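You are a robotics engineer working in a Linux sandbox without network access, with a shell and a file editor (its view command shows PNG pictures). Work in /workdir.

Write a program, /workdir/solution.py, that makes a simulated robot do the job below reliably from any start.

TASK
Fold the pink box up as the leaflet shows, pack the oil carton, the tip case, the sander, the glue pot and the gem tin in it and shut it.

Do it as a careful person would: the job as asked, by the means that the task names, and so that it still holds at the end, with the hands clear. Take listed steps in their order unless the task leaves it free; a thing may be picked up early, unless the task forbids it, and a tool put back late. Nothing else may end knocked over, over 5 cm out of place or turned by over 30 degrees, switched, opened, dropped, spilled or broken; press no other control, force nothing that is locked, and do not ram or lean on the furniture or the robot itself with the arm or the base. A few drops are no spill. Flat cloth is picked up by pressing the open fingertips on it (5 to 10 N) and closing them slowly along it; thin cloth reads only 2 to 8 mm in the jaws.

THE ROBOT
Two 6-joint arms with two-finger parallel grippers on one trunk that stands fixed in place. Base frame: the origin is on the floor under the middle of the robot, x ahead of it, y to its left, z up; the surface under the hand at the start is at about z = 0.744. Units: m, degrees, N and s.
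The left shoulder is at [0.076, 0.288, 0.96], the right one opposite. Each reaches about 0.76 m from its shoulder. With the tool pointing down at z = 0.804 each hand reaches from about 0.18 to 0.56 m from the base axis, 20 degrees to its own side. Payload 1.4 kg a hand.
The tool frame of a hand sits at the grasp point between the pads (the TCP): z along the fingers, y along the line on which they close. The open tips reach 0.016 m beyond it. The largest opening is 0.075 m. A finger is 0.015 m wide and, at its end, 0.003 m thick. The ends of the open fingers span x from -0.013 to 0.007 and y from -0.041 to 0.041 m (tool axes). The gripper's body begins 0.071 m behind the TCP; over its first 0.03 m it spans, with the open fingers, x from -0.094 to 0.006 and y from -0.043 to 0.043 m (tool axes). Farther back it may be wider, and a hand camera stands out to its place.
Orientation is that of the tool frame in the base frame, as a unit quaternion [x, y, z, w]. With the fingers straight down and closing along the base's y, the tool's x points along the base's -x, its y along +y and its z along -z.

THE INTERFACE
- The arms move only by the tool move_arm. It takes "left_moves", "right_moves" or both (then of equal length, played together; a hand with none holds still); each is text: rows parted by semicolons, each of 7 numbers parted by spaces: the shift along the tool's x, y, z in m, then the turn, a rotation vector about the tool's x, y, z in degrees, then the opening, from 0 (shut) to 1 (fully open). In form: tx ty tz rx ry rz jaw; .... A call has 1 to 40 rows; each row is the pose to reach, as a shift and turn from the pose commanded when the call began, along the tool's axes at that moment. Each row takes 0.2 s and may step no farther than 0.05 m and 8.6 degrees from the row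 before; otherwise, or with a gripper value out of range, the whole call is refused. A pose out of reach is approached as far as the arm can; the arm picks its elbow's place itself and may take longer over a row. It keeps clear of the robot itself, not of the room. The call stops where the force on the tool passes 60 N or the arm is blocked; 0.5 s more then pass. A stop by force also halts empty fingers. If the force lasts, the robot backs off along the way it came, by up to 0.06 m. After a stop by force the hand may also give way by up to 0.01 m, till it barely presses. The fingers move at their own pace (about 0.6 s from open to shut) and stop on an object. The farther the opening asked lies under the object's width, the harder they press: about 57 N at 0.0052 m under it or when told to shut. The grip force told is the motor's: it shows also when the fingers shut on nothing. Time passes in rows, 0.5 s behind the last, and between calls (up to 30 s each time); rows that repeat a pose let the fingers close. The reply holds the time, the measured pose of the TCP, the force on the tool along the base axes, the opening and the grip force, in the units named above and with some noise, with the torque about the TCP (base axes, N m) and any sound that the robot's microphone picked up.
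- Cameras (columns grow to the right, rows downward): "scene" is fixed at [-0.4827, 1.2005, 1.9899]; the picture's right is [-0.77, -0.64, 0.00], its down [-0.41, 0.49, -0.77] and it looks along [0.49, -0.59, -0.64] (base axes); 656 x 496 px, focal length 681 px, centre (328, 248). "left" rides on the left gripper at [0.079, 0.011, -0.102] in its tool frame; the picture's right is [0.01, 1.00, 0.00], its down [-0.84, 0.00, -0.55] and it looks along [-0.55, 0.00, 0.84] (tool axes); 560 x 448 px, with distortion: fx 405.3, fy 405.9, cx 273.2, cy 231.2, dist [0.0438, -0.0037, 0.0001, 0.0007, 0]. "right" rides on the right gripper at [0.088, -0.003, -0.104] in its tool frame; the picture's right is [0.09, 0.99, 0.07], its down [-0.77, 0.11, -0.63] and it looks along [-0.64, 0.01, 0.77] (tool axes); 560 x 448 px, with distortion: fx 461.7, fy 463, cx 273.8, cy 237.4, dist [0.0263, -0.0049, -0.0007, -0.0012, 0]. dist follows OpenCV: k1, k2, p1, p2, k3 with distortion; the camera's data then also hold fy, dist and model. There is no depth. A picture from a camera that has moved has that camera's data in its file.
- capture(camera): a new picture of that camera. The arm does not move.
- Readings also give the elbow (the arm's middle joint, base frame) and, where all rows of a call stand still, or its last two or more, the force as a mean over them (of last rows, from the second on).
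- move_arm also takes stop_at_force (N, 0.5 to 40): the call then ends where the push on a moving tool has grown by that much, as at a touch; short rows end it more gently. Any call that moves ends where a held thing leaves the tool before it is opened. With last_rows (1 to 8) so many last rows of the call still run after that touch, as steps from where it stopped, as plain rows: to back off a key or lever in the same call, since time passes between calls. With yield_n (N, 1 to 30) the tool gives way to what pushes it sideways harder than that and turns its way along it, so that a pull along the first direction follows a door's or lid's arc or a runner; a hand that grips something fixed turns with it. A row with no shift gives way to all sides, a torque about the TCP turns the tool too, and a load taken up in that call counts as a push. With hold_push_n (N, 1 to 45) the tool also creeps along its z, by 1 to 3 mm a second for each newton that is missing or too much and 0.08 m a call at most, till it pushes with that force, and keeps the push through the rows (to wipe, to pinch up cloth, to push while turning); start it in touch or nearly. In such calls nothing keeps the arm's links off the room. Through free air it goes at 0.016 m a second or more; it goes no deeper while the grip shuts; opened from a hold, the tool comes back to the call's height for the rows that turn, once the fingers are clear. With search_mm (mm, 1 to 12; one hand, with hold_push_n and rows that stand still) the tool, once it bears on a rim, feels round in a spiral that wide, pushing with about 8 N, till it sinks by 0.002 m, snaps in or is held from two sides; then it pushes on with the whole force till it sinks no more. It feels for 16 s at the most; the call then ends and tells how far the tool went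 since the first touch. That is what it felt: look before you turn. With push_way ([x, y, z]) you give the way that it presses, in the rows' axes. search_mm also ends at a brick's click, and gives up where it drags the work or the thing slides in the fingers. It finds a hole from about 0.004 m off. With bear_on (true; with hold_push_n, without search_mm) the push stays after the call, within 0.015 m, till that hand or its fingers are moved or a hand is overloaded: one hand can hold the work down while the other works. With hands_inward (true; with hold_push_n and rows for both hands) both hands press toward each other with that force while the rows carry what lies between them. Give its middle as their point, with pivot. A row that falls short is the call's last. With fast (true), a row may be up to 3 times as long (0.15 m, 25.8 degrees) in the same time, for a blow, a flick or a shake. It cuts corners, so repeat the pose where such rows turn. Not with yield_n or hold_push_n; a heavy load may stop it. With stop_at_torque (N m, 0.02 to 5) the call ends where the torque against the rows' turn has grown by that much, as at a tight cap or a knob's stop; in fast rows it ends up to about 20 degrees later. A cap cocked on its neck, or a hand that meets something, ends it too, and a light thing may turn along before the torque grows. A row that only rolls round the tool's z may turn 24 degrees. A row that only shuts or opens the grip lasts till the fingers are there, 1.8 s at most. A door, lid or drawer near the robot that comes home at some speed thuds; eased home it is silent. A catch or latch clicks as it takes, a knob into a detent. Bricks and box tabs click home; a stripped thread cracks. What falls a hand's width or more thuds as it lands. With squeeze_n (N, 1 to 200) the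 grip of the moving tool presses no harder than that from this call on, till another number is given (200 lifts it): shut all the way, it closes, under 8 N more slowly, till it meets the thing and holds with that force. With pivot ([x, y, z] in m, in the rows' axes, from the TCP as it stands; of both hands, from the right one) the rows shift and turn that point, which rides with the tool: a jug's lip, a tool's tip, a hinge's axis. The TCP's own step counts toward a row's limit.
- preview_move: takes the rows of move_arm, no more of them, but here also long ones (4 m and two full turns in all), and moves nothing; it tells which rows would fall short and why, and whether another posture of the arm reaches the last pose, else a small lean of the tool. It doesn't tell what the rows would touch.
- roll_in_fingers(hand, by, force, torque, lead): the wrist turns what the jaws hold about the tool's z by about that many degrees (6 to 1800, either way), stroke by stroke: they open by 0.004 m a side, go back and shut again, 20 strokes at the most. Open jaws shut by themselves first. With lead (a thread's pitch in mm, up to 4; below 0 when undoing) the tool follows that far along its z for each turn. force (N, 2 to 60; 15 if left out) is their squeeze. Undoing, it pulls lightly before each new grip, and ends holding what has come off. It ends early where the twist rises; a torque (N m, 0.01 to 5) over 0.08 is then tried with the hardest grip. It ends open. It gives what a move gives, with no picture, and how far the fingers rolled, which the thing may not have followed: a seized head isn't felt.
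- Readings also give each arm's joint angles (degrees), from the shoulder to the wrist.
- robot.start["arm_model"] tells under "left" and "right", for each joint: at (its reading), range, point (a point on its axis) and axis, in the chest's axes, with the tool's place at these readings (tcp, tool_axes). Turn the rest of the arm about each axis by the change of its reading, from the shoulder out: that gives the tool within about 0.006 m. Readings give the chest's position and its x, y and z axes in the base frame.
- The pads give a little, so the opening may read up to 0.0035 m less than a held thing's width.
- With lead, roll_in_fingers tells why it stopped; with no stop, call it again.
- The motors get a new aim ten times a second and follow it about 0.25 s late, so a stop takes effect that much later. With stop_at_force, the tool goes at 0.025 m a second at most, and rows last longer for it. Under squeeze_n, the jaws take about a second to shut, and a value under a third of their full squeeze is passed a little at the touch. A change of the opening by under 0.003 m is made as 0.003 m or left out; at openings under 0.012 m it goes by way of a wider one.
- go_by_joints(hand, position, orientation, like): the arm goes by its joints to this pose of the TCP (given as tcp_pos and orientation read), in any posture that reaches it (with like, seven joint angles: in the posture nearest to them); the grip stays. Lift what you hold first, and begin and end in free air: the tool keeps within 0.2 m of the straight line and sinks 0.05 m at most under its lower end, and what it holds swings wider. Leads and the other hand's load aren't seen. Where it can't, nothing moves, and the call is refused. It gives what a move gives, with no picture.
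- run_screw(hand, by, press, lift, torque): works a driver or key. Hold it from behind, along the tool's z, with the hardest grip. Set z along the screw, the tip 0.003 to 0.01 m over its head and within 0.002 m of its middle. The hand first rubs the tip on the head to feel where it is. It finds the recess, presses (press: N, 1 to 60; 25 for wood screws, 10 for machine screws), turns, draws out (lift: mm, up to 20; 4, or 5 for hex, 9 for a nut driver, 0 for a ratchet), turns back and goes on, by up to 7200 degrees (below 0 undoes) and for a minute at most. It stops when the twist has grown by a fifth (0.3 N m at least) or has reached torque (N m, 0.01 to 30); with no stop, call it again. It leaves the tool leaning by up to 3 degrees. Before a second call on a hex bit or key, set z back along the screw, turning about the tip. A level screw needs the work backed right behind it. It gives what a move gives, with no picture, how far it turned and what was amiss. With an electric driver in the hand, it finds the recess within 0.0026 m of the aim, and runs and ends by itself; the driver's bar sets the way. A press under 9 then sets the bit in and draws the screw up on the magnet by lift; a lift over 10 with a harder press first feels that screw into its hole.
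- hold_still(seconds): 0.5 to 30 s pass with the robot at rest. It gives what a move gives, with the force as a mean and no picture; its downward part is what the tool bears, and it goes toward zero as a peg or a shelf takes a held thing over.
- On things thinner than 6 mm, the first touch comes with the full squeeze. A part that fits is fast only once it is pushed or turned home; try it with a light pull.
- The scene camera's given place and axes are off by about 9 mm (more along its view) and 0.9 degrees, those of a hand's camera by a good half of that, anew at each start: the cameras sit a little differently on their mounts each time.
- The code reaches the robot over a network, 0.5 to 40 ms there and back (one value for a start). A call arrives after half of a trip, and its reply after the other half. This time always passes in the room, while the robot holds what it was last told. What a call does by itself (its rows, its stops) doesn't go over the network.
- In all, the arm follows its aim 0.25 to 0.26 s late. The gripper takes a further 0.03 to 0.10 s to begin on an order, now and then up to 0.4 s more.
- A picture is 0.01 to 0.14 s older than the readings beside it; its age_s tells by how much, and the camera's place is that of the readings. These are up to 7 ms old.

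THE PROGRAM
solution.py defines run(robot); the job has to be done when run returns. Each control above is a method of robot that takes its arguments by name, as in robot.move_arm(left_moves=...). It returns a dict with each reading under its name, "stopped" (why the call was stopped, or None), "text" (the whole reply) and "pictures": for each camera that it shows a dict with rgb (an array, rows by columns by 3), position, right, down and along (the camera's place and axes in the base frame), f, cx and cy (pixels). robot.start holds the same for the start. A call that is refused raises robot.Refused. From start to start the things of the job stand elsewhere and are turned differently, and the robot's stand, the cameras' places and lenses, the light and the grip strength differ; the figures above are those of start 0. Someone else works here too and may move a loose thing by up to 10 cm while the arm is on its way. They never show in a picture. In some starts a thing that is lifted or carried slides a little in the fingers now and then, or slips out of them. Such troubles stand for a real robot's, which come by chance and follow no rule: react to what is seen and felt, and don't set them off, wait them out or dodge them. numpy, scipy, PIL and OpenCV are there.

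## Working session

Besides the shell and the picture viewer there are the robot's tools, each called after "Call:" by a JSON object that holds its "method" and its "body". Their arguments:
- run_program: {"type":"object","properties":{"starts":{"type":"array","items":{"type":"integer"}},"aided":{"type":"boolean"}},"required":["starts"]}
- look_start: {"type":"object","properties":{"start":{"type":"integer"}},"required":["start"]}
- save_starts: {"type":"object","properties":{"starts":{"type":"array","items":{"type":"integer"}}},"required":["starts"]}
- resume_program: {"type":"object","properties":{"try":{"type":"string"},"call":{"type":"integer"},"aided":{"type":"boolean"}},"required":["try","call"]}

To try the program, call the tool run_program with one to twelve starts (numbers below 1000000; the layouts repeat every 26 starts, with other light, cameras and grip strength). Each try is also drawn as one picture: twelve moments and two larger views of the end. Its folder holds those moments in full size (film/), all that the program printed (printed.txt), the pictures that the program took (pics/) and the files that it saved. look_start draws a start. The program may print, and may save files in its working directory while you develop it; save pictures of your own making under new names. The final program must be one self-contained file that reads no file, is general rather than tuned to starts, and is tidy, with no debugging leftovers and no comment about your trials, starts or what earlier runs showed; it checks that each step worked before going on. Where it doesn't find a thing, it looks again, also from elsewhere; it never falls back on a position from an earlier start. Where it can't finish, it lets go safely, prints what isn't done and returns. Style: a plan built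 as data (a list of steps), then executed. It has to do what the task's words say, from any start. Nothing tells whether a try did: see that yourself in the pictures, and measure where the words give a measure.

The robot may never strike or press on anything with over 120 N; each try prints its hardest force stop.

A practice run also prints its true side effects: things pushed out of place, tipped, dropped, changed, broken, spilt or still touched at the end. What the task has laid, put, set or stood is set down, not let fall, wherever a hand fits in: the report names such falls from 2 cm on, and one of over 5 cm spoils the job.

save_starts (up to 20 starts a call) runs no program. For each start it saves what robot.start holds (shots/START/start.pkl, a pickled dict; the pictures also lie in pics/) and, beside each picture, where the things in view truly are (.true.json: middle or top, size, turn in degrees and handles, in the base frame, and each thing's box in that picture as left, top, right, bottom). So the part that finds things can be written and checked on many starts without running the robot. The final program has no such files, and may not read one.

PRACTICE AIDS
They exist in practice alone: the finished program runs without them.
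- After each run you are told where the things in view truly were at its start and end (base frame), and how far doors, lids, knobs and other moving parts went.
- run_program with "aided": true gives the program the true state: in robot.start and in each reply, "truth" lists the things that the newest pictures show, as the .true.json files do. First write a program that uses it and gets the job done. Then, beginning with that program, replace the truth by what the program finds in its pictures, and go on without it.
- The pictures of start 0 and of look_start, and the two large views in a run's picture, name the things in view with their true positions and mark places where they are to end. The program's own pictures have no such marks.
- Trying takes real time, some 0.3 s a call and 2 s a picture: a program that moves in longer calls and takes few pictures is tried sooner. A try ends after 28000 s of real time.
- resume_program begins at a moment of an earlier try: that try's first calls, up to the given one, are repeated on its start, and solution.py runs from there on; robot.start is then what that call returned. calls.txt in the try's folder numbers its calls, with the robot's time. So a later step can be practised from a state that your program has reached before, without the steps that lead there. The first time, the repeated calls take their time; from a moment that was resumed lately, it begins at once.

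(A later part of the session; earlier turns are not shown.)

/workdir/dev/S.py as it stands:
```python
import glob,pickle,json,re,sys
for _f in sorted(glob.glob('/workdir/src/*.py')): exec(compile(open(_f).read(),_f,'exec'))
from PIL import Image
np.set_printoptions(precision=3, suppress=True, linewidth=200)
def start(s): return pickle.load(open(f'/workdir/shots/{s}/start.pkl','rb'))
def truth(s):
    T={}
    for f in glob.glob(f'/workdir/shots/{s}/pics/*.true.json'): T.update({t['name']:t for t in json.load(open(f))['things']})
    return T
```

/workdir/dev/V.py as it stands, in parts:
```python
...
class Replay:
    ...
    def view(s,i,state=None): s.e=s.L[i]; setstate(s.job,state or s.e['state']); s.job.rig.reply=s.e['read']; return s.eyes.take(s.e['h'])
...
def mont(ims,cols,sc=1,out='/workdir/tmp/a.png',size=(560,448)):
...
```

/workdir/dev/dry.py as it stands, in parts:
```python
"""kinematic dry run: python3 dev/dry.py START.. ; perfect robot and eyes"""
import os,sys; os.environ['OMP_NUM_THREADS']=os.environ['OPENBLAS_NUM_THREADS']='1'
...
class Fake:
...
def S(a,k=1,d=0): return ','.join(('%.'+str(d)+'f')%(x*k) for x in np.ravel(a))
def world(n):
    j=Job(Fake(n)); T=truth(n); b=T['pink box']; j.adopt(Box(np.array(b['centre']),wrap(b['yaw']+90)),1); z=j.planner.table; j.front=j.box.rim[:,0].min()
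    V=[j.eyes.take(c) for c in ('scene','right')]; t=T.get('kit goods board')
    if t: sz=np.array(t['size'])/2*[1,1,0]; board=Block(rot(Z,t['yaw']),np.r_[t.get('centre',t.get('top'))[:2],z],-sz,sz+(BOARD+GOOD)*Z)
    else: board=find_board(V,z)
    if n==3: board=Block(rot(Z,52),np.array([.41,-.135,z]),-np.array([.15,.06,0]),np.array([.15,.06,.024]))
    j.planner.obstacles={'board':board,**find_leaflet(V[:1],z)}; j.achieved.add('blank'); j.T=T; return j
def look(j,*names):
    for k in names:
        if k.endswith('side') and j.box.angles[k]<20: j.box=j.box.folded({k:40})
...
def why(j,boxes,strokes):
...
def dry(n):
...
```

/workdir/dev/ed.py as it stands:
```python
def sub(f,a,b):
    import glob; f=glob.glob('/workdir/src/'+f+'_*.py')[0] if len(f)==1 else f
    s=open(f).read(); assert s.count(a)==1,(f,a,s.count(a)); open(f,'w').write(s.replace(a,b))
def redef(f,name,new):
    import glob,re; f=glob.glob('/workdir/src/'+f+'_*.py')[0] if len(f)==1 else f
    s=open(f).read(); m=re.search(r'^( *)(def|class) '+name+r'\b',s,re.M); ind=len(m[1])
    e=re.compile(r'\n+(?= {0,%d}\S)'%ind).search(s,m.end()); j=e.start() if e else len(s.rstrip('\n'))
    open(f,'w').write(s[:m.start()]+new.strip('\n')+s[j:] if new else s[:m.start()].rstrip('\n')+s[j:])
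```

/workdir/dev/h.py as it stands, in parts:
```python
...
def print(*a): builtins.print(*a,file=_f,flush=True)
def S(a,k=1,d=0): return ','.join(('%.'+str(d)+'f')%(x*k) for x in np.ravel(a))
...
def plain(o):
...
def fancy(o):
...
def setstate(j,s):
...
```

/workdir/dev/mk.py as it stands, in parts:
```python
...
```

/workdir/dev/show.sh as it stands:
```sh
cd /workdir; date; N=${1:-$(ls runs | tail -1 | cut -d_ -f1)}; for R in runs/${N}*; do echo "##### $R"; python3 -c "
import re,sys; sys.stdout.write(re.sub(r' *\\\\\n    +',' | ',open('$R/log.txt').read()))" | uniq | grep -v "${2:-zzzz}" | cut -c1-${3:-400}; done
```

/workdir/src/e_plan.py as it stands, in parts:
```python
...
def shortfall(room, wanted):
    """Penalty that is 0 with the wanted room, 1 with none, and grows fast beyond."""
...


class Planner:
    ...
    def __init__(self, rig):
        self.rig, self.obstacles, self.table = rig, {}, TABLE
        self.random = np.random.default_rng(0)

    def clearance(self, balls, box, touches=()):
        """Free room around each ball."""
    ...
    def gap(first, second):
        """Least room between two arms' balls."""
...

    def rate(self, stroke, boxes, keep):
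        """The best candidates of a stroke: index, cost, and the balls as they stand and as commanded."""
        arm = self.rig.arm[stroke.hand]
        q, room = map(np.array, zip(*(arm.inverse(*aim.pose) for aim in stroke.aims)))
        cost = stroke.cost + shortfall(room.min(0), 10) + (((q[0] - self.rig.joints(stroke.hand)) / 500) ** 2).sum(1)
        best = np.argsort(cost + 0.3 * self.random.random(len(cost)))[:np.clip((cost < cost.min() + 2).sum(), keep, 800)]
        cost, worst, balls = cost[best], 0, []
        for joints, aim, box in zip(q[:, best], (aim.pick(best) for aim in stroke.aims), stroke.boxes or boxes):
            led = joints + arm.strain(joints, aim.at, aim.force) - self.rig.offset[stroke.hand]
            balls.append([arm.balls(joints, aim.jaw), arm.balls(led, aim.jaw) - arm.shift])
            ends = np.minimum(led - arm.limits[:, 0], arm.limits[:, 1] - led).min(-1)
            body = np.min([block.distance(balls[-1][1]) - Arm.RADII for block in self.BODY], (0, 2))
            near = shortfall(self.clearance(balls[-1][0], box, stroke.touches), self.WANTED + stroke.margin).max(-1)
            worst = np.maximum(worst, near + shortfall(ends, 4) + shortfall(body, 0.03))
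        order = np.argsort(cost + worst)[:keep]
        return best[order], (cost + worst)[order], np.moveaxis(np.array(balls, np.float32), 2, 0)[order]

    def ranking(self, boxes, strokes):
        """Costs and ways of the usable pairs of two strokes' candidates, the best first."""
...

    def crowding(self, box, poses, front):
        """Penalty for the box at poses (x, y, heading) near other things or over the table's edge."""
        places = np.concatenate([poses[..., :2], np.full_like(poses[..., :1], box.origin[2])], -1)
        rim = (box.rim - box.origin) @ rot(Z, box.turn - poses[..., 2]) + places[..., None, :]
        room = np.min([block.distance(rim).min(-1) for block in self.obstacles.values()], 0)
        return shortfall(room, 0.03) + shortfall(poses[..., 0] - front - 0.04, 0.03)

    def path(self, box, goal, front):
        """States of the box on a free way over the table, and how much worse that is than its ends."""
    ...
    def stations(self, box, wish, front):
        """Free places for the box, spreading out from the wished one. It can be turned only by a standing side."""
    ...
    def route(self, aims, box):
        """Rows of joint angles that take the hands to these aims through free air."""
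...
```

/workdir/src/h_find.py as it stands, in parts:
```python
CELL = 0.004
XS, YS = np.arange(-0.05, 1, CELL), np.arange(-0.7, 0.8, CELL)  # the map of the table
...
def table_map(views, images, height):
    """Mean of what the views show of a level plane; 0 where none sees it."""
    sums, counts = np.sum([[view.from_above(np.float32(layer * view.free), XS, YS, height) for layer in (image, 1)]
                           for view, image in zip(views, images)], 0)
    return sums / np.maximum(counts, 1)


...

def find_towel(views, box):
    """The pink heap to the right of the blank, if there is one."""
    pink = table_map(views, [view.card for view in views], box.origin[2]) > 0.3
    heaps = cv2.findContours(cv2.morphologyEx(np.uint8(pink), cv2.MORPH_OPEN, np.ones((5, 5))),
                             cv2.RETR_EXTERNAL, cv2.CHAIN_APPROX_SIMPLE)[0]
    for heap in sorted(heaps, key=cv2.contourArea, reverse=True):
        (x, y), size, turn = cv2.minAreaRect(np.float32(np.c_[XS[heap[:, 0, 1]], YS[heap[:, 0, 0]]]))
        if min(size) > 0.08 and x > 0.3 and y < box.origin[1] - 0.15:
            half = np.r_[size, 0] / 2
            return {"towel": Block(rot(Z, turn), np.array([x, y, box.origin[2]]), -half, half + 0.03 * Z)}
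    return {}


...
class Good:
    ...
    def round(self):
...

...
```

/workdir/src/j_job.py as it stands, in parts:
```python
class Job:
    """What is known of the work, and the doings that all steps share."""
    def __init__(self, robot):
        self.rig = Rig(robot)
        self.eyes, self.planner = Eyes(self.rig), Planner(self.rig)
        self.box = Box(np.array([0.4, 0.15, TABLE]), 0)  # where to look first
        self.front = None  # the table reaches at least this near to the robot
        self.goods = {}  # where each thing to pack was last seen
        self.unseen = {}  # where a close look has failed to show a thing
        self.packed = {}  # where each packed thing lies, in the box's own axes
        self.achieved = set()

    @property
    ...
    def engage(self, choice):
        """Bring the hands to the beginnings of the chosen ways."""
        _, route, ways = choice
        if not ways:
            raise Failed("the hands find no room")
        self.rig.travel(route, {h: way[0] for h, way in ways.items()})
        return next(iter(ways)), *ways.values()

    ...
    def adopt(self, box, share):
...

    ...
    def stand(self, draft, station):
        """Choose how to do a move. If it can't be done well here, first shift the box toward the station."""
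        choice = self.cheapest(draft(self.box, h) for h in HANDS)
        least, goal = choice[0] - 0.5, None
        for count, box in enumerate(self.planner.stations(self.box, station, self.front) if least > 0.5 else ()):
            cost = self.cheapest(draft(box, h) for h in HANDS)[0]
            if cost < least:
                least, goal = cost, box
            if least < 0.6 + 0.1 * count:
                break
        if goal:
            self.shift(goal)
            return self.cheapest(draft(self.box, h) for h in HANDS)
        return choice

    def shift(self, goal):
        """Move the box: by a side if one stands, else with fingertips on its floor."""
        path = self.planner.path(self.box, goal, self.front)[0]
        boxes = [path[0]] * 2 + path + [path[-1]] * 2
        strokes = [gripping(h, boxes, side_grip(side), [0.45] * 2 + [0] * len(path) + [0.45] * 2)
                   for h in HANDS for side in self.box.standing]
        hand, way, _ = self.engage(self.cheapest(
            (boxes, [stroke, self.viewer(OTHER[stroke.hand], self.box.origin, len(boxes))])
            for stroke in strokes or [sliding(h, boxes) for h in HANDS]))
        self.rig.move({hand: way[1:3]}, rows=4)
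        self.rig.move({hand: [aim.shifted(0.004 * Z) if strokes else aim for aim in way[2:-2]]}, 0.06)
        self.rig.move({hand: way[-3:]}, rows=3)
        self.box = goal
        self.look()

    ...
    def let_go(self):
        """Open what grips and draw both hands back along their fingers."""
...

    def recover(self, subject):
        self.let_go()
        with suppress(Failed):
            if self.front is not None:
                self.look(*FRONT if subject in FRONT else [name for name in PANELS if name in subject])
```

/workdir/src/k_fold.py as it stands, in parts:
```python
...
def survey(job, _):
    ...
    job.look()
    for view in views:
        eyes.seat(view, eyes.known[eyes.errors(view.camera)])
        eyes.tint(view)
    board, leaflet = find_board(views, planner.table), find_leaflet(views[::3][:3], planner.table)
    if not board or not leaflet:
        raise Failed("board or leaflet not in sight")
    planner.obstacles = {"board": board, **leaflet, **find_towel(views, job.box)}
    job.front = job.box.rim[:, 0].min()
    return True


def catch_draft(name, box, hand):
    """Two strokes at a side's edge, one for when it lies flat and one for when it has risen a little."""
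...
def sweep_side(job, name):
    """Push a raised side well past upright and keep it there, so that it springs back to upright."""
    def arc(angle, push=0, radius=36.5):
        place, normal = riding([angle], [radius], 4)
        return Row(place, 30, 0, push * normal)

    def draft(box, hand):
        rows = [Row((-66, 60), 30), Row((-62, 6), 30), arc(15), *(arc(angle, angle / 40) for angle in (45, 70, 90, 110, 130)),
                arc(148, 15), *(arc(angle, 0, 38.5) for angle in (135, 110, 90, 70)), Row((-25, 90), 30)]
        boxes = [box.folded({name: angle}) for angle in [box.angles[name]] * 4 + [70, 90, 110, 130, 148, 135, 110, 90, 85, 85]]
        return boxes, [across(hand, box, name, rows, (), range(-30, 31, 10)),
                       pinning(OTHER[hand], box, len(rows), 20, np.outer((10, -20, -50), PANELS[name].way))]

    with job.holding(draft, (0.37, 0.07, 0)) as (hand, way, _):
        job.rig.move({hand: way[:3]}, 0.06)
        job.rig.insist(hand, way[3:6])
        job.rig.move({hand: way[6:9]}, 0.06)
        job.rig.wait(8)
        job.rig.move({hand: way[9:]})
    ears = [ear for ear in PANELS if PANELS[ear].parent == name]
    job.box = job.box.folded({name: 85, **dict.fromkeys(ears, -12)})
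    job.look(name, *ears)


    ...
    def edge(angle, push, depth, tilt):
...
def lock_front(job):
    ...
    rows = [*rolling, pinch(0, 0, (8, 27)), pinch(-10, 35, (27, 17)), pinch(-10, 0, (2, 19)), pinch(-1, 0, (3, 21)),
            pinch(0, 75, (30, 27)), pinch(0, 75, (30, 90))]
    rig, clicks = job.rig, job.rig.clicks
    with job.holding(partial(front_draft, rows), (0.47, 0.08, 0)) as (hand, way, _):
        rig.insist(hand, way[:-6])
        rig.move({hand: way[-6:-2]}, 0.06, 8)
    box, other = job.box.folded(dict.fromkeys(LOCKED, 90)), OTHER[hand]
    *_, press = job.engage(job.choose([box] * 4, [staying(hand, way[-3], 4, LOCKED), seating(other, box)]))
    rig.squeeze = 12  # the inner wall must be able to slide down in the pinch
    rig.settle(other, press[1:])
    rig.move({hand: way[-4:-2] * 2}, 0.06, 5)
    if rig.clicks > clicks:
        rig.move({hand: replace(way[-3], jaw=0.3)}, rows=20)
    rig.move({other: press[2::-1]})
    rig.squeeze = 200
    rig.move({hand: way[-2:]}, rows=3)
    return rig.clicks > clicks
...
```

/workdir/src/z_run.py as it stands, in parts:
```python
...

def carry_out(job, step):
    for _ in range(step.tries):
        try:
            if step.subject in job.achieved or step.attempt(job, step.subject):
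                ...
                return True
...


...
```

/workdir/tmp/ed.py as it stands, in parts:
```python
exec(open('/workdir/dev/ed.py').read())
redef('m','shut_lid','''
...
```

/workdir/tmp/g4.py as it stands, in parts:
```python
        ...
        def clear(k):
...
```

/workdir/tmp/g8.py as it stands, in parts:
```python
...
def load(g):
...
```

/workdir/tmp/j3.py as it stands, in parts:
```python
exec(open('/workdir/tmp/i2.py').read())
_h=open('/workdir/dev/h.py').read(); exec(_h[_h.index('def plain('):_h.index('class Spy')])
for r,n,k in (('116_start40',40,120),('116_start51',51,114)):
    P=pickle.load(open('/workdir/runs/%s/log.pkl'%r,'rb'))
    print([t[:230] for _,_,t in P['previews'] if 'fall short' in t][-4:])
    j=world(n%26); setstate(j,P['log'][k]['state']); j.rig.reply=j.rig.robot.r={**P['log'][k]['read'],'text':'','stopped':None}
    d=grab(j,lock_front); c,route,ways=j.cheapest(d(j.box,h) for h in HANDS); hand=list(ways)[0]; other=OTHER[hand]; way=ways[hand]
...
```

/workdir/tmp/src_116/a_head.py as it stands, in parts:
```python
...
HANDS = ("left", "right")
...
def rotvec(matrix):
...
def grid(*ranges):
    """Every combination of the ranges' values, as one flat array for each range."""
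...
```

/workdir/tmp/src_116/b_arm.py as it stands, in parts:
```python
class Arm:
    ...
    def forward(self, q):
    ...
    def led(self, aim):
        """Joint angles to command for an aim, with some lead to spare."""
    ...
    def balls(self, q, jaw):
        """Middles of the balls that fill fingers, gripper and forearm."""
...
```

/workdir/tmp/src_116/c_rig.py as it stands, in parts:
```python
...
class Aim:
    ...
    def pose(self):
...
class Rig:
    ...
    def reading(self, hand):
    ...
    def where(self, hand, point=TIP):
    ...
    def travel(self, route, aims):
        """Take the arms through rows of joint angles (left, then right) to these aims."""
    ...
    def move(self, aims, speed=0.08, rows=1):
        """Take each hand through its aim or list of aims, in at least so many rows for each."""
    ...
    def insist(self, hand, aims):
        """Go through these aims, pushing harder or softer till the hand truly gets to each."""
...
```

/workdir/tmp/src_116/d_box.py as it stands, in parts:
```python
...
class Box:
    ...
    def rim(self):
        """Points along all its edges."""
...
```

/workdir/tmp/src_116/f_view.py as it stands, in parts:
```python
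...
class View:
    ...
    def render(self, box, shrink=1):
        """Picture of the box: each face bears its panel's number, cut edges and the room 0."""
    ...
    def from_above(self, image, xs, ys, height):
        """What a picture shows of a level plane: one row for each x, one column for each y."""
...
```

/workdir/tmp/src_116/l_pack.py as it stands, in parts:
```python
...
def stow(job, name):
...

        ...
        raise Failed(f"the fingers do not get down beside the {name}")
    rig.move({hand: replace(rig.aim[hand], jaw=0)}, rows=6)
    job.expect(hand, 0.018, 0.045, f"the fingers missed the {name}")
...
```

```bash
cd /workdir && cat > dev/L.sh <<'E'
# L.sh RUN_START from to lines width
sed -n "/$2/,/$3/p" /workdir/runs/$1/log.txt | sed -e ':a' -e '/\\$/N; s/\\\n */ /; ta' | grep -v "${6:-^$}" | sed -E 's/ d -?[0-9]+,-?[0-9]+,-?[0-9]+,-?[0-9.]+//' | cut -c1-${5:-130} | head -$4; echo
E
bash dev/L.sh 118_start51 '== front wall' '== back' 42 140; bash dev/L.sh 118_start44 '== oil' '== lid' 99 160 | tail -14; python3 dev/mk.py 118_start35:137 'D.verbose=("sweep_side",); D.snap=("scene",); D.tries=1; D.stop="right front ear"'; python3 - <<'E'
exec(open('/workdir/dev/V.py').read())
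ims=[]
for r in ('118_start34','118_start27','118_start39','118_start36','118_start47','118_start40'):
    R=Replay(r); st=R.L[26]['state']; V=[R.view(i,st) for i in range(25)]
    m=np.dstack([table_map(V,[v.rgb[...,k] for v in V],R.job.planner.table) for k in range(3)]); m[np.searchsorted(XS,[.2,.3]),::3]=(255,0,0)
    ims.append(np.uint8(m[200::-1,330:80:-1]))
mont(ims,3,.7)
E
```

```text
== front wall #248 t378 cpu38
 > front_draft #248
  .stand left 0.3,- rej0 0s
  glance v106 0.86 (375,104,-20) RS=86/90 RFE=90/92
  look v109 0.81 (378,93,-21) RS=85/85 FW=32/34 WT=14/1 IW=-6/1
 > front_draft #264
  shift to 460,60 -10
  look v112 0.82 (456,59,-10) RFE=94/92
  .stand right 5.4,-,0.3,0.3,0.0,-,-,0.0,0.0,0.3,0.3 rej1 4s
  glance v115 0.73 (456,61,-10) LS=89/89
  !! 315 stopped in row 2 (right hand): the force on the tool passed its limit at 95 N (the readings are from after the
front wall: stopped in row 2 (right hand): the force on the tool passed its limit at 95 N (the readings are from after the stop); the comman
  look v118 0.77 (464,56,-7) LS=85/84 LFE=90/89 FW=51/52 WT=19/53 IW=69/26
 > front_draft #328
  .stand left 0.4,0.4 rej0 1s
  glance v121 0.75 (464,53,-7) RS=88/90 WT=17/53 IW=66/26
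    settle 0,0,0 e -12,-7,-15  look v124 0.79 (479,54,-7) RS=84/85 LFE=87/87 RFE=94/87 FW=40/39 IW=84/41
 > front_draft #374
  .stand right 0.6,0.5 rej0 1s
  glance v127 0.69 (481,57,-8) LS=88/90 WT=12/53 IW=80/41
  off right 8,4,14
    settle 0,0,0 e -7,3,-6  look v130 0.76 (486,56,-7) LS=83/84 FW=50/50 WT=5/19 IW=87/72
 > front_draft #413
  .stand right 0.6,0.3 rej0 1s
  glance v133 0.65 (487,58,-7) LS=88/89
    settle 0,0,0 e -8,4,-8  look v136 0.80 (495,56,-7) LS=83/84 WT=19/31
 > front_draft #455
  .stand right 0.5,0.2 rej0 1s
  glance v139 0.74 (494,57,-7) LS=88/90 RS=87/85 RFE=90/87 IW=84/72
  !! 470 stopped in row 3 (right hand): the held thing left the tool; the commanded pose is now the measured one
    settle 0,0,0 e -7,5,-9  look v142 0.78 (502,55,-7) LS=83/84 LFE=84/86 WT=16/30 IW=91/72
 > front_draft #493
  .stand right 0.6,0.2 rej0 1s
  glance v145 0.75 (502,57,-8) LS=85/90 WT=12/30 IW=87/72
    settle 0,0,0 e -8,5,-9  !! 517 heard: click, click
  look v148 0.81 (502,58,-7) LS=90/90 RS=90/89 LFE=90/90 RFE=90/90 FW=90/89 WT=90/86 IW=90/93
== back wall #525 t800 cpu67

    settle 0,0,0 e -1,-1,-1  gap 33.3  gap 33.3  settle 1,0,0 e -1,-1,-0  sight v224 tip -7,1,-0 IN 28,-41
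    settle -3,-0,1 e -2,-1,-1  sight v227 oil -9,0,0
 > stow #670
  .stand right 5.1,1.0 rej0 1s
  glance v230 0.83 (366,121,-20) 
  sight v231 oil -8,6,1
    settle -0,0,0 e -2,-1,-1  !! 683 heard: crack
    gap 28.3  gap 28.3  settle 0,0,0 e -2,-2,1  sight v234 oil -4,4,-0 IN 30,37
== tip case #693 t1072 cpu109
== sander #693 t1072 cpu109
== glue pot #693 t1072 cpu109
== gem tin #693 t1072 cpu109
== lid #693 t1072 cpu109
[0, 41, 75, 99, 117, 138, 158, 179, 203, 225, 249, 274, 297, 320, 342, 364, 387, 410, 416]
```

View /workdir/tmp/a.png

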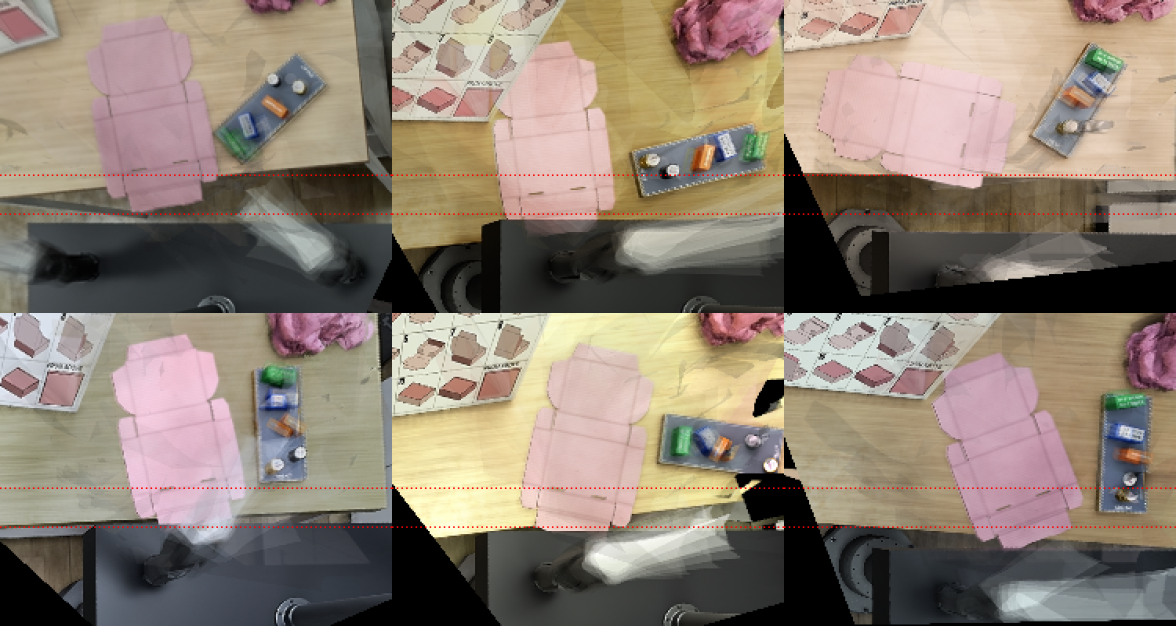

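```bash
cd /workdir; python3 - <<'E'
exec(open('dev/ed.py').read())
sub('h','def find_towel(','''def find_edge(views, box):
    """The table's near edge, where its brightness ends: x ahead of the robot's middle, and slope."""
    images = []
    for view in views:
        red = view.logs[..., 0]
        wood = np.nanmedian(view.from_above(np.where(view.free, red, np.nan), XS[90:200], YS[60:280], box.origin[2]))
        images.append(np.clip((red - wood + 0.45) / 0.1, -1, 1) * (view.render(box) == 0))
    beyond = np.cumsum(table_map(views, np.array([np.nan_to_num(image) for image in images], object), box.origin[2]), 0)
    ahead, slope = grid(np.arange(0.1, box.origin[0] - 0.07, CELL), np.arange(-0.2, 0.21, 0.02))
    columns = np.flatnonzero(abs(YS - 0.15) < 0.45)
    rows = np.searchsorted(XS, ahead[:, None] + slope[:, None] * YS[columns])
    best = (beyond[rows + 6, columns] - 2 * beyond[rows, columns] + beyond[rows - 6, columns]).sum(1).argmax()
    return ahead[best], slope[best]


def find_towel(''')
sub('h','np.array([np.nan_to_num(image) for image in images], object)','images')
sub('h','view.from_above(np.float32(layer * view.free)','view.from_above(np.float32(np.nan_to_num(layer) * view.free)')
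E
cat > tmp/j4.py <<'E'
exec(open('/workdir/dev/V.py').read())
runs={}
for d in sorted(glob.glob('/workdir/runs/*')):
    if os.path.exists(d+'/log.pkl') and os.path.exists(d+'/log.txt'):
        t=open(d+'/log.txt').read()
        if '== blank' in t and 'blank:' not in t and d.split('/')[-1]>'074' and '116_start35' not in d: runs[int(d.split('start')[1])%26]=os.path.basename(d)
def one(n):
    R=Replay(runs[n]); st=R.L[26]['state']; V=[R.view(i,st) for i in range(22)]; b=R.job.box
    a,s=find_edge(V,b)
    m=np.uint8(np.dstack([table_map(V,[v.rgb[...,k] for v in V],R.job.planner.table) for k in range(3)])); k=np.arange(0,len(YS),4); m[np.searchsorted(XS,a+s*YS[k]),k]=(255,0,0);m[np.searchsorted(XS,a+s*YS[k]),k+1]=(255,0,0)
    return m[130:10:-1,330:80:-1],(a,s),dict(box=plain(b),obst=plain(R.job.planner.obstacles),edge=(a,s))
import multiprocessing as mp; cv2.setNumThreads(1); N=sorted(runs); O=mp.Pool(2).map(one,N)
print(' '.join('%d:%.0f,%.2f'%(n,o[1][0]*100,o[1][1]) for n,o in zip(N,O))); pickle.dump({n:o[2] for n,o in zip(N,O)},open('/workdir/dev/worlds.pkl','wb'))
mont([o[0] for o in O],5,1,size=(250,120))
E
OMP_NUM_THREADS=1 python3 tmp/j4.py 2>&1 | tail -4; python3 dev/mk.py 118_start35:138 'D.verbose=("sweep_side",); D.snap=("scene",); D.brief=True; D.tries=1; D.stop="right front ear"'
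```

```text
0:19,-0.12 1:18,-0.12 2:23,-0.00 3:23,-0.04 4:18,-0.00 5:20,0.10 6:20,-0.00 7:22,0.08 8:30,-0.10 9:25,-0.04 10:23,-0.04 11:22,-0.02 12:31,0.06 13:29,0.02 14:17,0.08 15:20,-0.00 16:30,-0.06 17:21,-0.00 18:28,-0.04 19:18,-0.02 20:24,-0.00 21:23,-0.12 22:30,-0.02 23:20,-0.02 24:31,0.06 25:24,0.08
```

View /workdir/tmp/a.png

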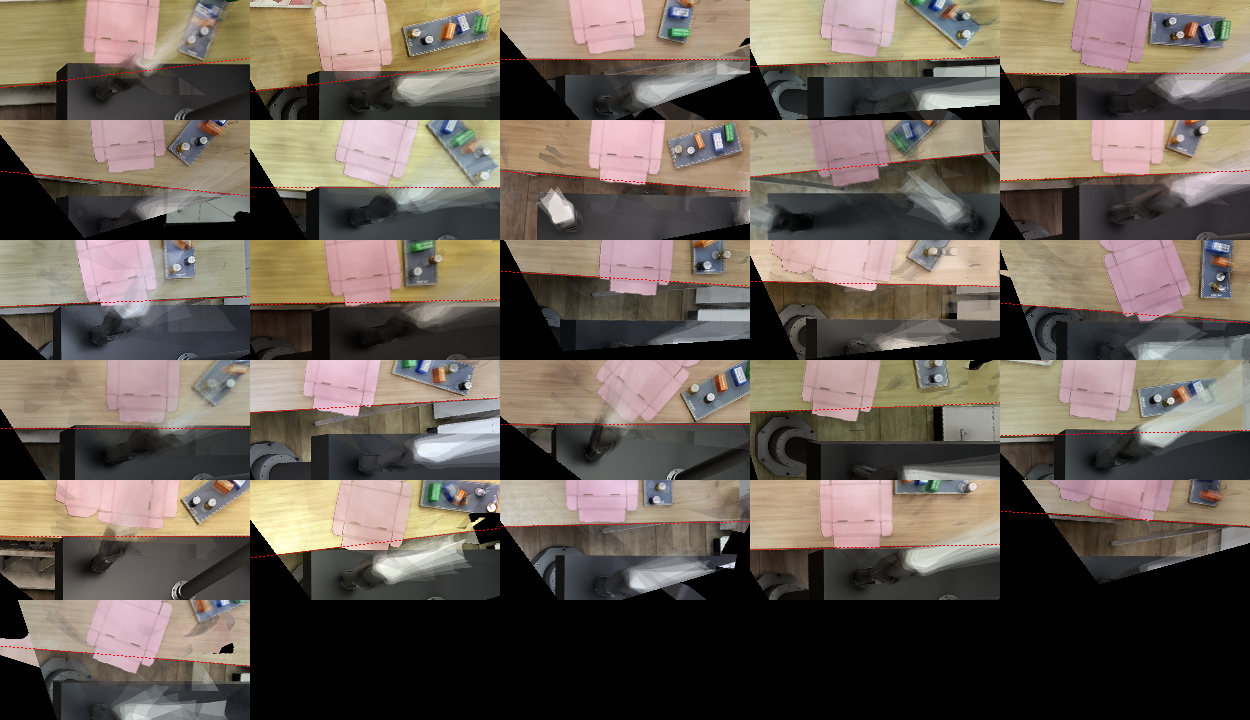

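Call:
{"method": "resume_program", "body": {"try": "118_start35", "call": 138, "aided": true}}

```text
start 35: the program ran to its end; ended at 221 s after 61 calls; force stops 0; side effects: none; picture: runs/119_start35/film.png
truly, at the start (base frame, m): pink box middle [0.435, 0.111, 0.733], turned -93.0 degrees; oil carton middle [0.59, -0.158, 0.75], turned 111.0 degrees; pink box inside top [0.436, 0.111, 0.734], turned -93.0 degrees; tip case middle [0.511, -0.152, 0.749], turned 88.0 degrees; sander middle [0.46, -0.131, 0.749], turned 105.0 degrees; glue pot middle [0.414, -0.155, 0.749], turned -68.0 degrees; gem tin middle [0.382, -0.063, 0.749], turned -90.0 degrees; pink box wall top middle [0.307, 0.118, 0.733], turned to -0.0 degrees (shut 90.0, open 0.0); pink box front wall middle [0.334, 0.117, 0.733], turned to -0.0 degrees (shut 90.0, open 0.0); pink box inner wall middle [0.28, 0.119, 0.733], turned to 0.0 degrees (shut 90.0, open 0.0); kit goods board middle [0.475, -0.141, 0.736], turned -111.0 degrees; pink box right front ear middle [0.326, -0.004, 0.733], turned to -0.0 degrees (shut 90.0, open 0.0); pink box left front ear middle [0.339, 0.237, 0.733], turned to -0.0 degrees (shut 90.0, open 0.0); pink box right side middle [0.428, -0.009, 0.733], turned to 0.0 degrees (shut 90.0, open 0.0); pink box left side middle [0.441, 0.232, 0.733], turned to 0.0 degrees (shut 90.0, open 0.0); pink box right back ear middle [0.528, -0.015, 0.733], turned to 0.0 degrees (shut 90.0, open 0.0)
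truly, at the end (base frame, m): pink box middle [0.436, 0.129, 0.733], turned -95.0 degrees; oil carton middle [0.59, -0.159, 0.75], turned 112.0 degrees; pink box inside top [0.437, 0.129, 0.735], turned -95.0 degrees; tip case middle [0.511, -0.155, 0.749], turned 90.0 degrees; sander middle [0.459, -0.136, 0.749], turned 106.0 degrees; glue pot middle [0.414, -0.161, 0.749], turned -66.0 degrees; gem tin middle [0.379, -0.07, 0.749], turned -89.0 degrees; pink box right side middle [0.426, 0.018, 0.752], turned to 52.0 degrees (shut 90.0, open 0.0); pink box right front ear middle [0.324, 0.027, 0.752], turned to -0.0 degrees (shut 90.0, open 0.0); pink box front wall middle [0.335, 0.138, 0.733], turned to 0.0 degrees (shut 90.0, open 0.0); pink box wall top middle [0.308, 0.14, 0.733], turned to -0.0 degrees (shut 90.0, open 0.0); pink box left side middle [0.444, 0.227, 0.757], turned to 85.4 degrees (shut 90.0, open 0.0); pink box left front ear middle [0.343, 0.241, 0.757], turned to -10.5 degrees (shut 90.0, open 0.0); pink box inner wall middle [0.281, 0.143, 0.733], turned to -0.0 degrees (shut 90.0, open 0.0); kit goods board middle [0.474, -0.146, 0.736], turned -109.0 degrees; pink box right back ear middle [0.526, 0.009, 0.752], turned to 0.0 degrees (shut 90.0, open 0.0)
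truly, parts that move: pink box wall top turns from 90 (shut) to 0 (open) degrees: -0 at the start, -0 to -0 on the way, -0 at the end; pink box front wall turns from 90 (shut) to 0 (open) degrees: -0 at the start, -0 to 0.1 on the way, 0 at the end; pink box inner wall turns from 90 (shut) to 0 (open) degrees: 0 at the start, 0 to 0 on the way, -0 at the end; pink box right front ear turns from 90 (shut) to 0 (open) degrees: -0 at the start, -0 to -0 on the way, -0 at the end; pink box left front ear turns from 90 (shut) to 0 (open) degrees: -0 at the start, -24.9 to -0 on the way, -10.5 at the end; pink box right side turns from 90 (shut) to 0 (open) degrees: 0 at the start, 0 to 104 on the way, 52 at the end; pink box left side turns from 90 (shut) to 0 (open) degrees: 0 at the start, 0 to 145.1 on the way, 85.4 at the end; pink box right back ear turns from 90 (shut) to 0 (open) degrees: 0 at the start, 0 to 0 on the way, 0 at the end
```

```bash
cd /workdir && bash dev/show.sh
```

```text
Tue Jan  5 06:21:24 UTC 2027
##### runs/119_start35
== left side and right side #138 t175 cpu1
 > sweep_side #138
  .stand right -,0.1 rej0 1s
     -1,1,-1 LS=86 RS=33 LFE=-10 LBE=-10 | -2,1,-1 | -2,0,-3  \
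  glance v6 0.92 (435,122,-4) d 0,2,2,-0.1 LS=88/86 RS=34/33 LFE=-10/-10 LBE=-9/-10
     -1,-1,-3 | -1,-1,-1 | -1,-0,-1 | 1,3,3 RS=51 | 0,-2,-1 RS=63 | -0,-6,-4 RS=73 | -1,-2,-3 RS=78 | -1,-6,-2 RS=92 | -2,-12,-7 RS=104 | -6,-16,-24 RS=80 | -7,-16,-16 RS=76 | -6,-8,-9 RS=73 | -3,-4,-4 RS=65 | -0,-1,-0 RS=54 | 1,-0,1 | -0,8,0 | 2,3,1 | 0,3,-0  \
  look v27 0.92 (437,130,-5) d 1,1,2,0.0 LS=84/85 RS=52/52
GAVE UP left side and right side
     0,0,1 | 0,0,1  \
== end #199 t221 cpu4
```

```bash
cd /workdir && python3 - <<'E'
exec(open('dev/ed.py').read())
sub('k','*(arc(angle, angle / 40) for angle in (45, 70, 90, 110, 130))','*map(arc, (45, 70, 90, 110, 130), (1.5, 2.5, 4, 5.5, 7))')
sub('k','''        job.rig.insist(hand, way[3:6])
        job.rig.move({hand: way[6:9]}, 0.06)
''','''        job.rig.insist(hand, way[3:8])
        job.rig.move({hand: way[8]}, 0.06)
''')
sub('k','len(rows), 20, np.outer((10, -20, -50)','len(rows), 26, np.outer((10, -20, -50)')
sub('k','    job.front = job.box.rim[:, 0].min()\n','    planner.edge = find_edge(views, job.box)\n')
sub('j','        self.front = None  # the table reaches at least this near to the robot\n','')
sub('j','stations(self.box, station, self.front)','stations(self.box, station)')
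sub('j','path(self.box, goal, self.front)','path(self.box, goal)')
sub('j','if self.front is not None:','if "blank" in self.achieved:')
sub('j','least, goal = choice[0] - 0.5, None','least, goal = choice[0] + self.planner.overhang(self.box.origin) - 0.5, None')
sub('e','''        self.random = np.random.default_rng(0)
''','''        self.edge = 0, 0  # of the table: how far ahead of the robot it runs, and its slope
        self.shunned = []  # hands and joint angles with which a move has come to grief
        self.random = np.random.default_rng(0)
''')
sub('e','''    def crowding(self, box, poses, front):
''','''    def overhang(self, places):
        return shortfall(places[..., 0] - self.edge[0] - self.edge[1] * places[..., 1] - 0.068, 0.03)

    def crowding(self, box, poses):
''')
sub('e','shortfall(poses[..., 0] - front - 0.04, 0.03)','self.overhang(poses)')
s=open('src/e_plan.py').read().replace(', front)',')'); open('src/e_plan.py','w').write(s)
sub('e','''        best = np.argsort(cost + 0.3 * self''','''        cost += sum(np.exp(-(((q[0] - joints) / 35) ** 2).sum(1)) for hand, joints in self.shunned if hand == stroke.hand)
        best = np.argsort(cost + 0.3 * self''')
sub('j','''        self.rig.travel(route, {h: way[0] for h, way in ways.items()})
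''','''        self.begun = list(zip(HANDS, route[-1]))
        self.rig.travel(route, {h: way[0] for h, way in ways.items()})
''')
sub('j','''        self.achieved = set()
''','''        self.begun = []  # hands and joint angles with which the latest move began
        self.achieved = set()
''')
sub('j','''    def recover(self, subject):
        self.let_go()
''','''    def recover(self, subject):
        self.planner.shunned += self.begun
        self.let_go()
''')
sub('z','''def carry_out(job, step):
''','''def carry_out(job, step):
    job.planner.shunned.clear()
''')
sub('l','rig.squeeze = 12','rig.squeeze = 7')
sub('l','rig.move({hand: replace(rig.aim[hand], jaw=0)}, rows=6)','rig.move({hand: [replace(rig.aim[hand], jaw=0)] * 2}, rows=8)')
s=open('dev/dry.py').read(); a=s.index('def world'); b=s.index('def look(')
open('dev/dry.py','w').write(s[:a]+'''_h=open('/workdir/dev/h.py').read(); exec(_h[_h.index('def plain('):_h.index('class Spy')])
def world(n):
    j=Job(Fake(n)); j.T=truth(n); W=fancy(pickle.load(open('/workdir/dev/worlds.pkl','rb'))[n]); j.adopt(W['box'],1)
    j.planner.obstacles,j.planner.edge=W['obst'],W['edge']; j.achieved.add('blank'); return j
'''+s[b:])
E
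cat > tmp/j5.py <<'E'
exec(open('/workdir/tmp/i2.py').read())
P=pickle.load(open('/workdir/runs/118_start39/log.pkl','rb')); j=world(13); setstate(j,P['states'][41]); j.rig.reply=j.rig.robot.r={**P['log'][24]['read'],'text':'','stopped':None}
d=catch_draft('left side',j.box,'left'); W=why(j,*d); r,p=j.planner.route({h:w[0] for h,w in W.items()},j.box); print(p,len(r)); print(r[[0,10,13,14,15,-1],1].round()); print(j.rig.arm['right'].limits.T)
B=[j.rig.arm[h].balls(r[:,k],1) for k,h in enumerate(HANDS)]; c=j.planner.clearance(B[1],j.box); print(S(c.min(1),1000),c.argmin(1),S(j.planner.gap(*B),1000))
E
python3 tmp/j5.py; grep -c blocked runs/118_start39/log.txt; bash dev/L.sh 118_start39 '!! 164' '== right front' 14 100;  python3 dev/mk.py 118_start51:280
```

```text
cost 0.38
    left z 0.1,-0.4,-0.9 x -0.2,-0.9,0.3 room 20 J3 @12 clear 16 ball41 @12 body 16 @12
    right z 0.3,0.5,-0.8 x -0.9,0.5,-0.0 room 15 J0 @0 clear 29 ball26 @2 body 90 @2
    gap 39 @10
0.0010015702667745747 10
20
  !! 164 stopped in row 14 (right hand): the arm was blocked; the commanded pose is now the measured
left side and right side: stopped in row 14 (right hand): the arm was blocked; the commanded pose is
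  look v49 0.79 (426,219,78) 
 > catch_draft #178
  .stand left 0.7,- rej0 1s
  !! 181 stopped in row 14 (right hand): the arm was blocked; the commanded pose is now the measured
left side and right side: stopped in row 14 (right hand): the arm was blocked; the commanded pose is
  look v52 0.79 (425,217,78) 
 > catch_draft #195
  .stand left 0.7,- rej0 1s
  !! 198 stopped in row 14 (right hand): the arm was blocked; the commanded pose is now the measured
left side and right side: stopped in row 14 (right hand): the arm was blocked; the commanded pose is
  look v55 0.80 (424,216,78) 
 > catch_draft #212
Traceback (most recent call last):
  File "/workdir/tmp/j5.py", line 3, in <module>
    d=catch_draft('left side',j.box,'left'); W=why(j,*d); r,p=j.planner.route({h:w[0] for h,w in W.items()},j.box); print(p,len(r)); print(r[[0,10,13,14,15,-1],1].round()); print(j.rig.arm['right'].limits.T)
                                                                                                                                           ~^^^^^^^^^^^^^^^^^^^^^^
IndexError: index 10 is out of bounds for axis 0 with size 10
[0, 41, 60, 78, 98, 118, 134, 150, 166, 184, 200, 216, 232, 248, 264, 279, 328, 374, 413, 455, 493, 525, 558, 574, 590, 603, 619, 633, 649, 663, 679, 694, 710, 726, 751, 768, 794, 814, 834, 851, 877, 890, 909]
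```

```bash
cd /workdir && cat > tmp/j5.py <<'E'
exec(open('/workdir/dev/V.py').read())
out=[]
for r in sorted(glob.glob('/workdir/runs/11[68]_*')):
    R=Replay(os.path.basename(r)); j=R.job
    for e in R.L[::3]:
        setstate(j,e['state']); j.rig.reply=e['read']
        for h in HANDS:
            if j.rig.aim[h].force.any():
                (p,A),(p2,A2)=j.rig.sent[h],j.rig.reading(h); a=j.rig.aim[h]
                out.append((np.linalg.norm(p-p2)*1000,np.degrees(np.linalg.norm(rotvec(A.T@A2))),r[-11:],h[0],S(a.at[:2],100),S(a.force)))
out.sort(); print(len(out),S(np.percentile([o[0] for o in out],[10,50,90])))
for o in out[-8:]: print('%.0f %.0f'%o[:2],*o[2:])
R=Replay('118_start39'); j=R.job; setstate(j,R.states[41]); j.rig.reply=R.L[24]['read']
c,W=next(j.planner.ranking(*catch_draft('left side',j.box,'left'))); arm=j.rig.arm['right']
print([round(1000*np.linalg.norm(arm.forward(arm.led(a))[0]-a.pose[0])) for a in W['right'][:12]])
E
python3 tmp/j5.py; grep -n "def strain" -A14 src/b_arm.py;  python3 dev/mk.py 118_start51:279 'D.verbose=("front_draft",); D.snap=("hand",); D.brief=True; D.tries=1; D.stop="back wall"'
```

```text
423 31,58,133
199 31 118_start44 r 41,20 -0,-0,-26
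200 31 118_start44 r 41,20 0,0,-26
200 32 118_start42 r 43,19 0,0,-26
201 32 118_start42 r 43,19 -0,-0,-26
212 33 116_start42 r 43,21 0,0,-26
212 34 116_start42 r 43,21 -0,-0,-26
231 36 118_start39 r 46,21 -0,-0,-26
234 37 118_start39 r 46,21 -0,0,-26
[0, 0, 35, 283, 285, 288, 306, 306, 306, 306, 306, 281]
84:    def strain(self, q, point, force):
85-        """How far (degrees) the joints' aims must lead for the point to push with this force."""
86-        axes, points = self.hinges(q)
87-        torque = np.einsum("...ki,...i->...k", np.cross(axes, point[..., None, :] - points), force)
88-        return np.degrees(torque / self.STIFFNESS)
89-
90-    def sag(self, q):
91-        """How far (degrees) the hand's weight bends the joints beyond their readings."""
92-        tcp, axes = self.forward(q)
93-        return 0.085 * self.strain(q, tcp + axes @ [-0.03, 0, -0.12], -13 * Z)
94-
95-    def led(self, aim):
96-        """Joint angles to command for an aim, with some lead to spare."""
97-        q = self.inverse(*aim.pose)[0]
98-        return np.clip(q + self.strain(q, aim.at, 1.1 * aim.force), self.limits[:, 0] + 0.5, self.limits[:, 1] - 0.5)
```

Call:
{"method": "resume_program", "body": {"try": "118_start51", "call": 279, "aided": true}}

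```text
start 51: the program ran to its end; ended at 521 s after 125 calls; force stops 0; side effects: none; picture: runs/120_start51/film.png
truly, at the start (base frame, m): pink box middle [0.384, 0.107, 0.751], turned -110.0 degrees; oil carton middle [0.499, -0.302, 0.768], turned -154.0 degrees; pink box inside top [0.386, 0.107, 0.753], turned -110.0 degrees; tip case middle [0.487, -0.241, 0.766], turned -162.0 degrees; sander middle [0.462, -0.17, 0.767], turned -160.0 degrees; glue pot middle [0.554, -0.331, 0.768], turned 168.0 degrees; gem tin middle [0.534, -0.384, 0.767], turned 85.0 degrees; pink box right front ear middle [0.247, 0.028, 0.751], turned to -0.0 degrees (shut 90.0, open 0.0); pink box right side middle [0.344, -0.006, 0.751], turned to 0.0 degrees (shut 90.0, open 0.0); pink box front wall middle [0.289, 0.141, 0.751], turned to -0.0 degrees (shut 90.0, open 0.0); pink box wall top middle [0.263, 0.15, 0.751], turned to -0.0 degrees (shut 90.0, open 0.0); pink box inner wall middle [0.238, 0.159, 0.751], turned to -0.0 degrees (shut 90.0, open 0.0); pink box right back ear middle [0.438, -0.04, 0.751], turned to 0.0 degrees (shut 90.0, open 0.0); pink box back wall middle [0.479, 0.073, 0.751], turned to -0.0 degrees (shut 90.0, open 0.0); pink box left front ear middle [0.328, 0.255, 0.751], turned to -0.0 degrees (shut 90.0, open 0.0); pink box left side middle [0.425, 0.221, 0.751], turned to 0.0 degrees (shut 90.0, open 0.0)
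truly, at the end (base frame, m): pink box middle [0.467, 0.064, 0.751], turned -99.0 degrees; oil carton middle [0.499, -0.302, 0.768], turned -154.0 degrees; pink box inside top [0.469, 0.064, 0.753], turned -99.0 degrees; tip case middle [0.487, -0.241, 0.766], turned -162.0 degrees; sander middle [0.462, -0.17, 0.767], turned -160.0 degrees; glue pot middle [0.554, -0.331, 0.768], turned 168.0 degrees; pink box right side middle [0.451, -0.031, 0.775], turned to 89.4 degrees (shut 90.0, open 0.0); pink box wall top middle [0.395, 0.076, 0.799], turned to 89.4 degrees (shut 90.0, open 0.0); pink box left front ear middle [0.406, 0.143, 0.775], turned to 89.6 degrees (shut 90.0, open 0.0); pink box left side middle [0.483, 0.16, 0.775], turned to 89.4 degrees (shut 90.0, open 0.0); pink box inner wall middle [0.398, 0.076, 0.776], turned to 89.8 degrees (shut 90.0, open 0.0); pink box front wall middle [0.391, 0.077, 0.775], turned to 89.4 degrees (shut 90.0, open 0.0); pink box right back ear middle [0.526, -0.016, 0.775], turned to 93.5 degrees (shut 90.0, open 0.0); pink box left back ear middle [0.55, 0.121, 0.775], turned to 92.4 degrees (shut 90.0, open 0.0); pink box back wall middle [0.567, 0.048, 0.751], turned to -0.0 degrees (shut 90.0, open 0.0); pink box right lid wing middle [0.646, -0.077, 0.751], turned to 0.1 degrees (shut 90.0, open 0.0)
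truly, parts that move: pink box right front ear turns from 90 (shut) to 0 (open) degrees: -0 at the start, -19.5 to 172 on the way, 89.6 at the end; pink box right side turns from 90 (shut) to 0 (open) degrees: 0 at the start, 0 to 143 on the way, 89.4 at the end; pink box front wall turns from 90 (shut) to 0 (open) degrees: -0 at the start, -0 to 91.3 on the way, 89.4 at the end; pink box wall top turns from 90 (shut) to 0 (open) degrees: -0 at the start, -0.1 to 98.1 on the way, 89.4 at the end; pink box inner wall turns from 90 (shut) to 0 (open) degrees: -0 at the start, -0 to 121 on the way, 89.8 at the end; pink box right back ear turns from 90 (shut) to 0 (open) degrees: 0 at the start, -19.4 to 172 on the way, 93.5 at the end; pink box back wall turns from 90 (shut) to 0 (open) degrees: -0 at the start, -0.4 to 1 on the way, -0 at the end; pink box left front ear turns from 90 (shut) to 0 (open) degrees: -0 at the start, -13 to 172 on the way, 89.6 at the end
```

```bash
cd /workdir && bash dev/show.sh
```

```text
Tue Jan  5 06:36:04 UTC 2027
##### runs/120_start51
== front wall #279 t426 cpu1
 > front_draft #279
  .stand right 0.3,0.3 rej0 1s
     -1,-1,-0 LS=82 RS=85 LFE=92 RFE=92 LBE=92 RBE=94 FW=34 | -1,-1,-3 | -1,-0,-6 LS=90 \
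  glance v6 0.70 (456,61,-10) d -9,-1,1,-0.1 LS=89/90 RS=86/85 LFE=92/92 RFE=94/92 LBE=93/92 RBE=93/94 FW=32/34 WT=12/1 IW=-8/1
     1,-1,-1 | -0,0,-1 | 2,3,4 FW=41 | -0,-1,-2 FW=65 WT=4 IW=3 | 0,-2,-2 FW=75 | 2,-1,-1 FW=88 | -4,-2,-0 FW=91 WT=12 IW=9 | -4,-1,0 | -2,-3,0 LFE=104 RFE=99 WT=28 IW=12 | 0,-3,-1 LFE=109 RFE=103 WT=50 | -1,-2,-0 WT=66 | -4,-2,6 WT=70 | -4,-2,5 LFE=105 IW=16 | -4,-2,2 WT=77 | -3,-2,1 RS=88 WT=79 | -4,-2,8 WT=84 | -4,-2,7 | -4,-2,5 | -4,-2,4 RS=91 LFE=102 IW=22 | -5,-2,3 IW=25 | -6,-2,2 | -6,-2,0 
  !! 380 heard: click, click
     2,-2,1 WT=88 IW=92 | 1,-1,-1 | 2,-2,0 | 0,-0,-1 | 0,-1,-1 WT=91 IW=90 | -2,-1,-0 | -3,-1,2 | 0,1,2 | -2,-0,0 | 0,0,1  \
  look v62 0.85 (457,63,-10) d -10,-1,1,-0.9 RS=90/89 LFE=90/90 RFE=90/90 FW=90/89 WT=90/89 IW=90/90
== end #404 t521 cpu3
```

```bash
cd /workdir; for r in runs/097* runs/118*; do sed -n '/== front wall/,/== back wall/p' $r/log.txt | grep -E '^ > |!!' | sed -E 's/ > front(_draft)? //; s/ +!! ([0-9]+) (.{12}).*/!\1\2/' | tr '\n' ' '; echo " ${r: -11}"; done; sed -n 18,40p src/d_box.py | grep -n -i -E 'ear|wall top|inner|front'
```

```text
#301 #342 !364heard: click  097_start27
#271 #311 #359 #416 #471 #528 #571 #615  097_start28
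#338 #375 !398heard: click  097_start30
#248 #268 #299 #334 #365 #388 #435 #457  097_start32
#278 #306 #334 #357 !404stopped in r #416 #448 #479 #517  097_start33
#347 #379 !403heard: click  097_start43
#251 #273 !294heard: click  097_start44
#308 #328 #358 !378stopped in r #391 #442 #484 #535 #597  097_start45
#307 #330 !351heard: click  097_start46
#280 #311 !334heard: click  097_start50
#326 #361 !399heard: click  118_start27
 118_start34
 118_start35
#281 #320 !360heard: click  118_start36
#580 #597 !629heard: click  118_start39
#259 #276 !307heard: click  118_start40
 118_start42
#302 #319 !361heard: click  118_start44
#334 #353 !393heard: click  118_start47
#248 #264 !315stopped in r #328 #374 #413 #455 !470stopped in r #493 !517heard: click  118_start51
8:        "front ear": ("side", -73.3 * X, -X, [(-73.3, 99.5), (-73.3, 143), (-116, 143), (-134, 133), (-134, 99.5)]),
9:        "back ear": ("side", 73.3 * X, X, [(128, 99.5), (128, 132.5), (110, 143), (73.3, 143), (73.3, 99.5)]),
```

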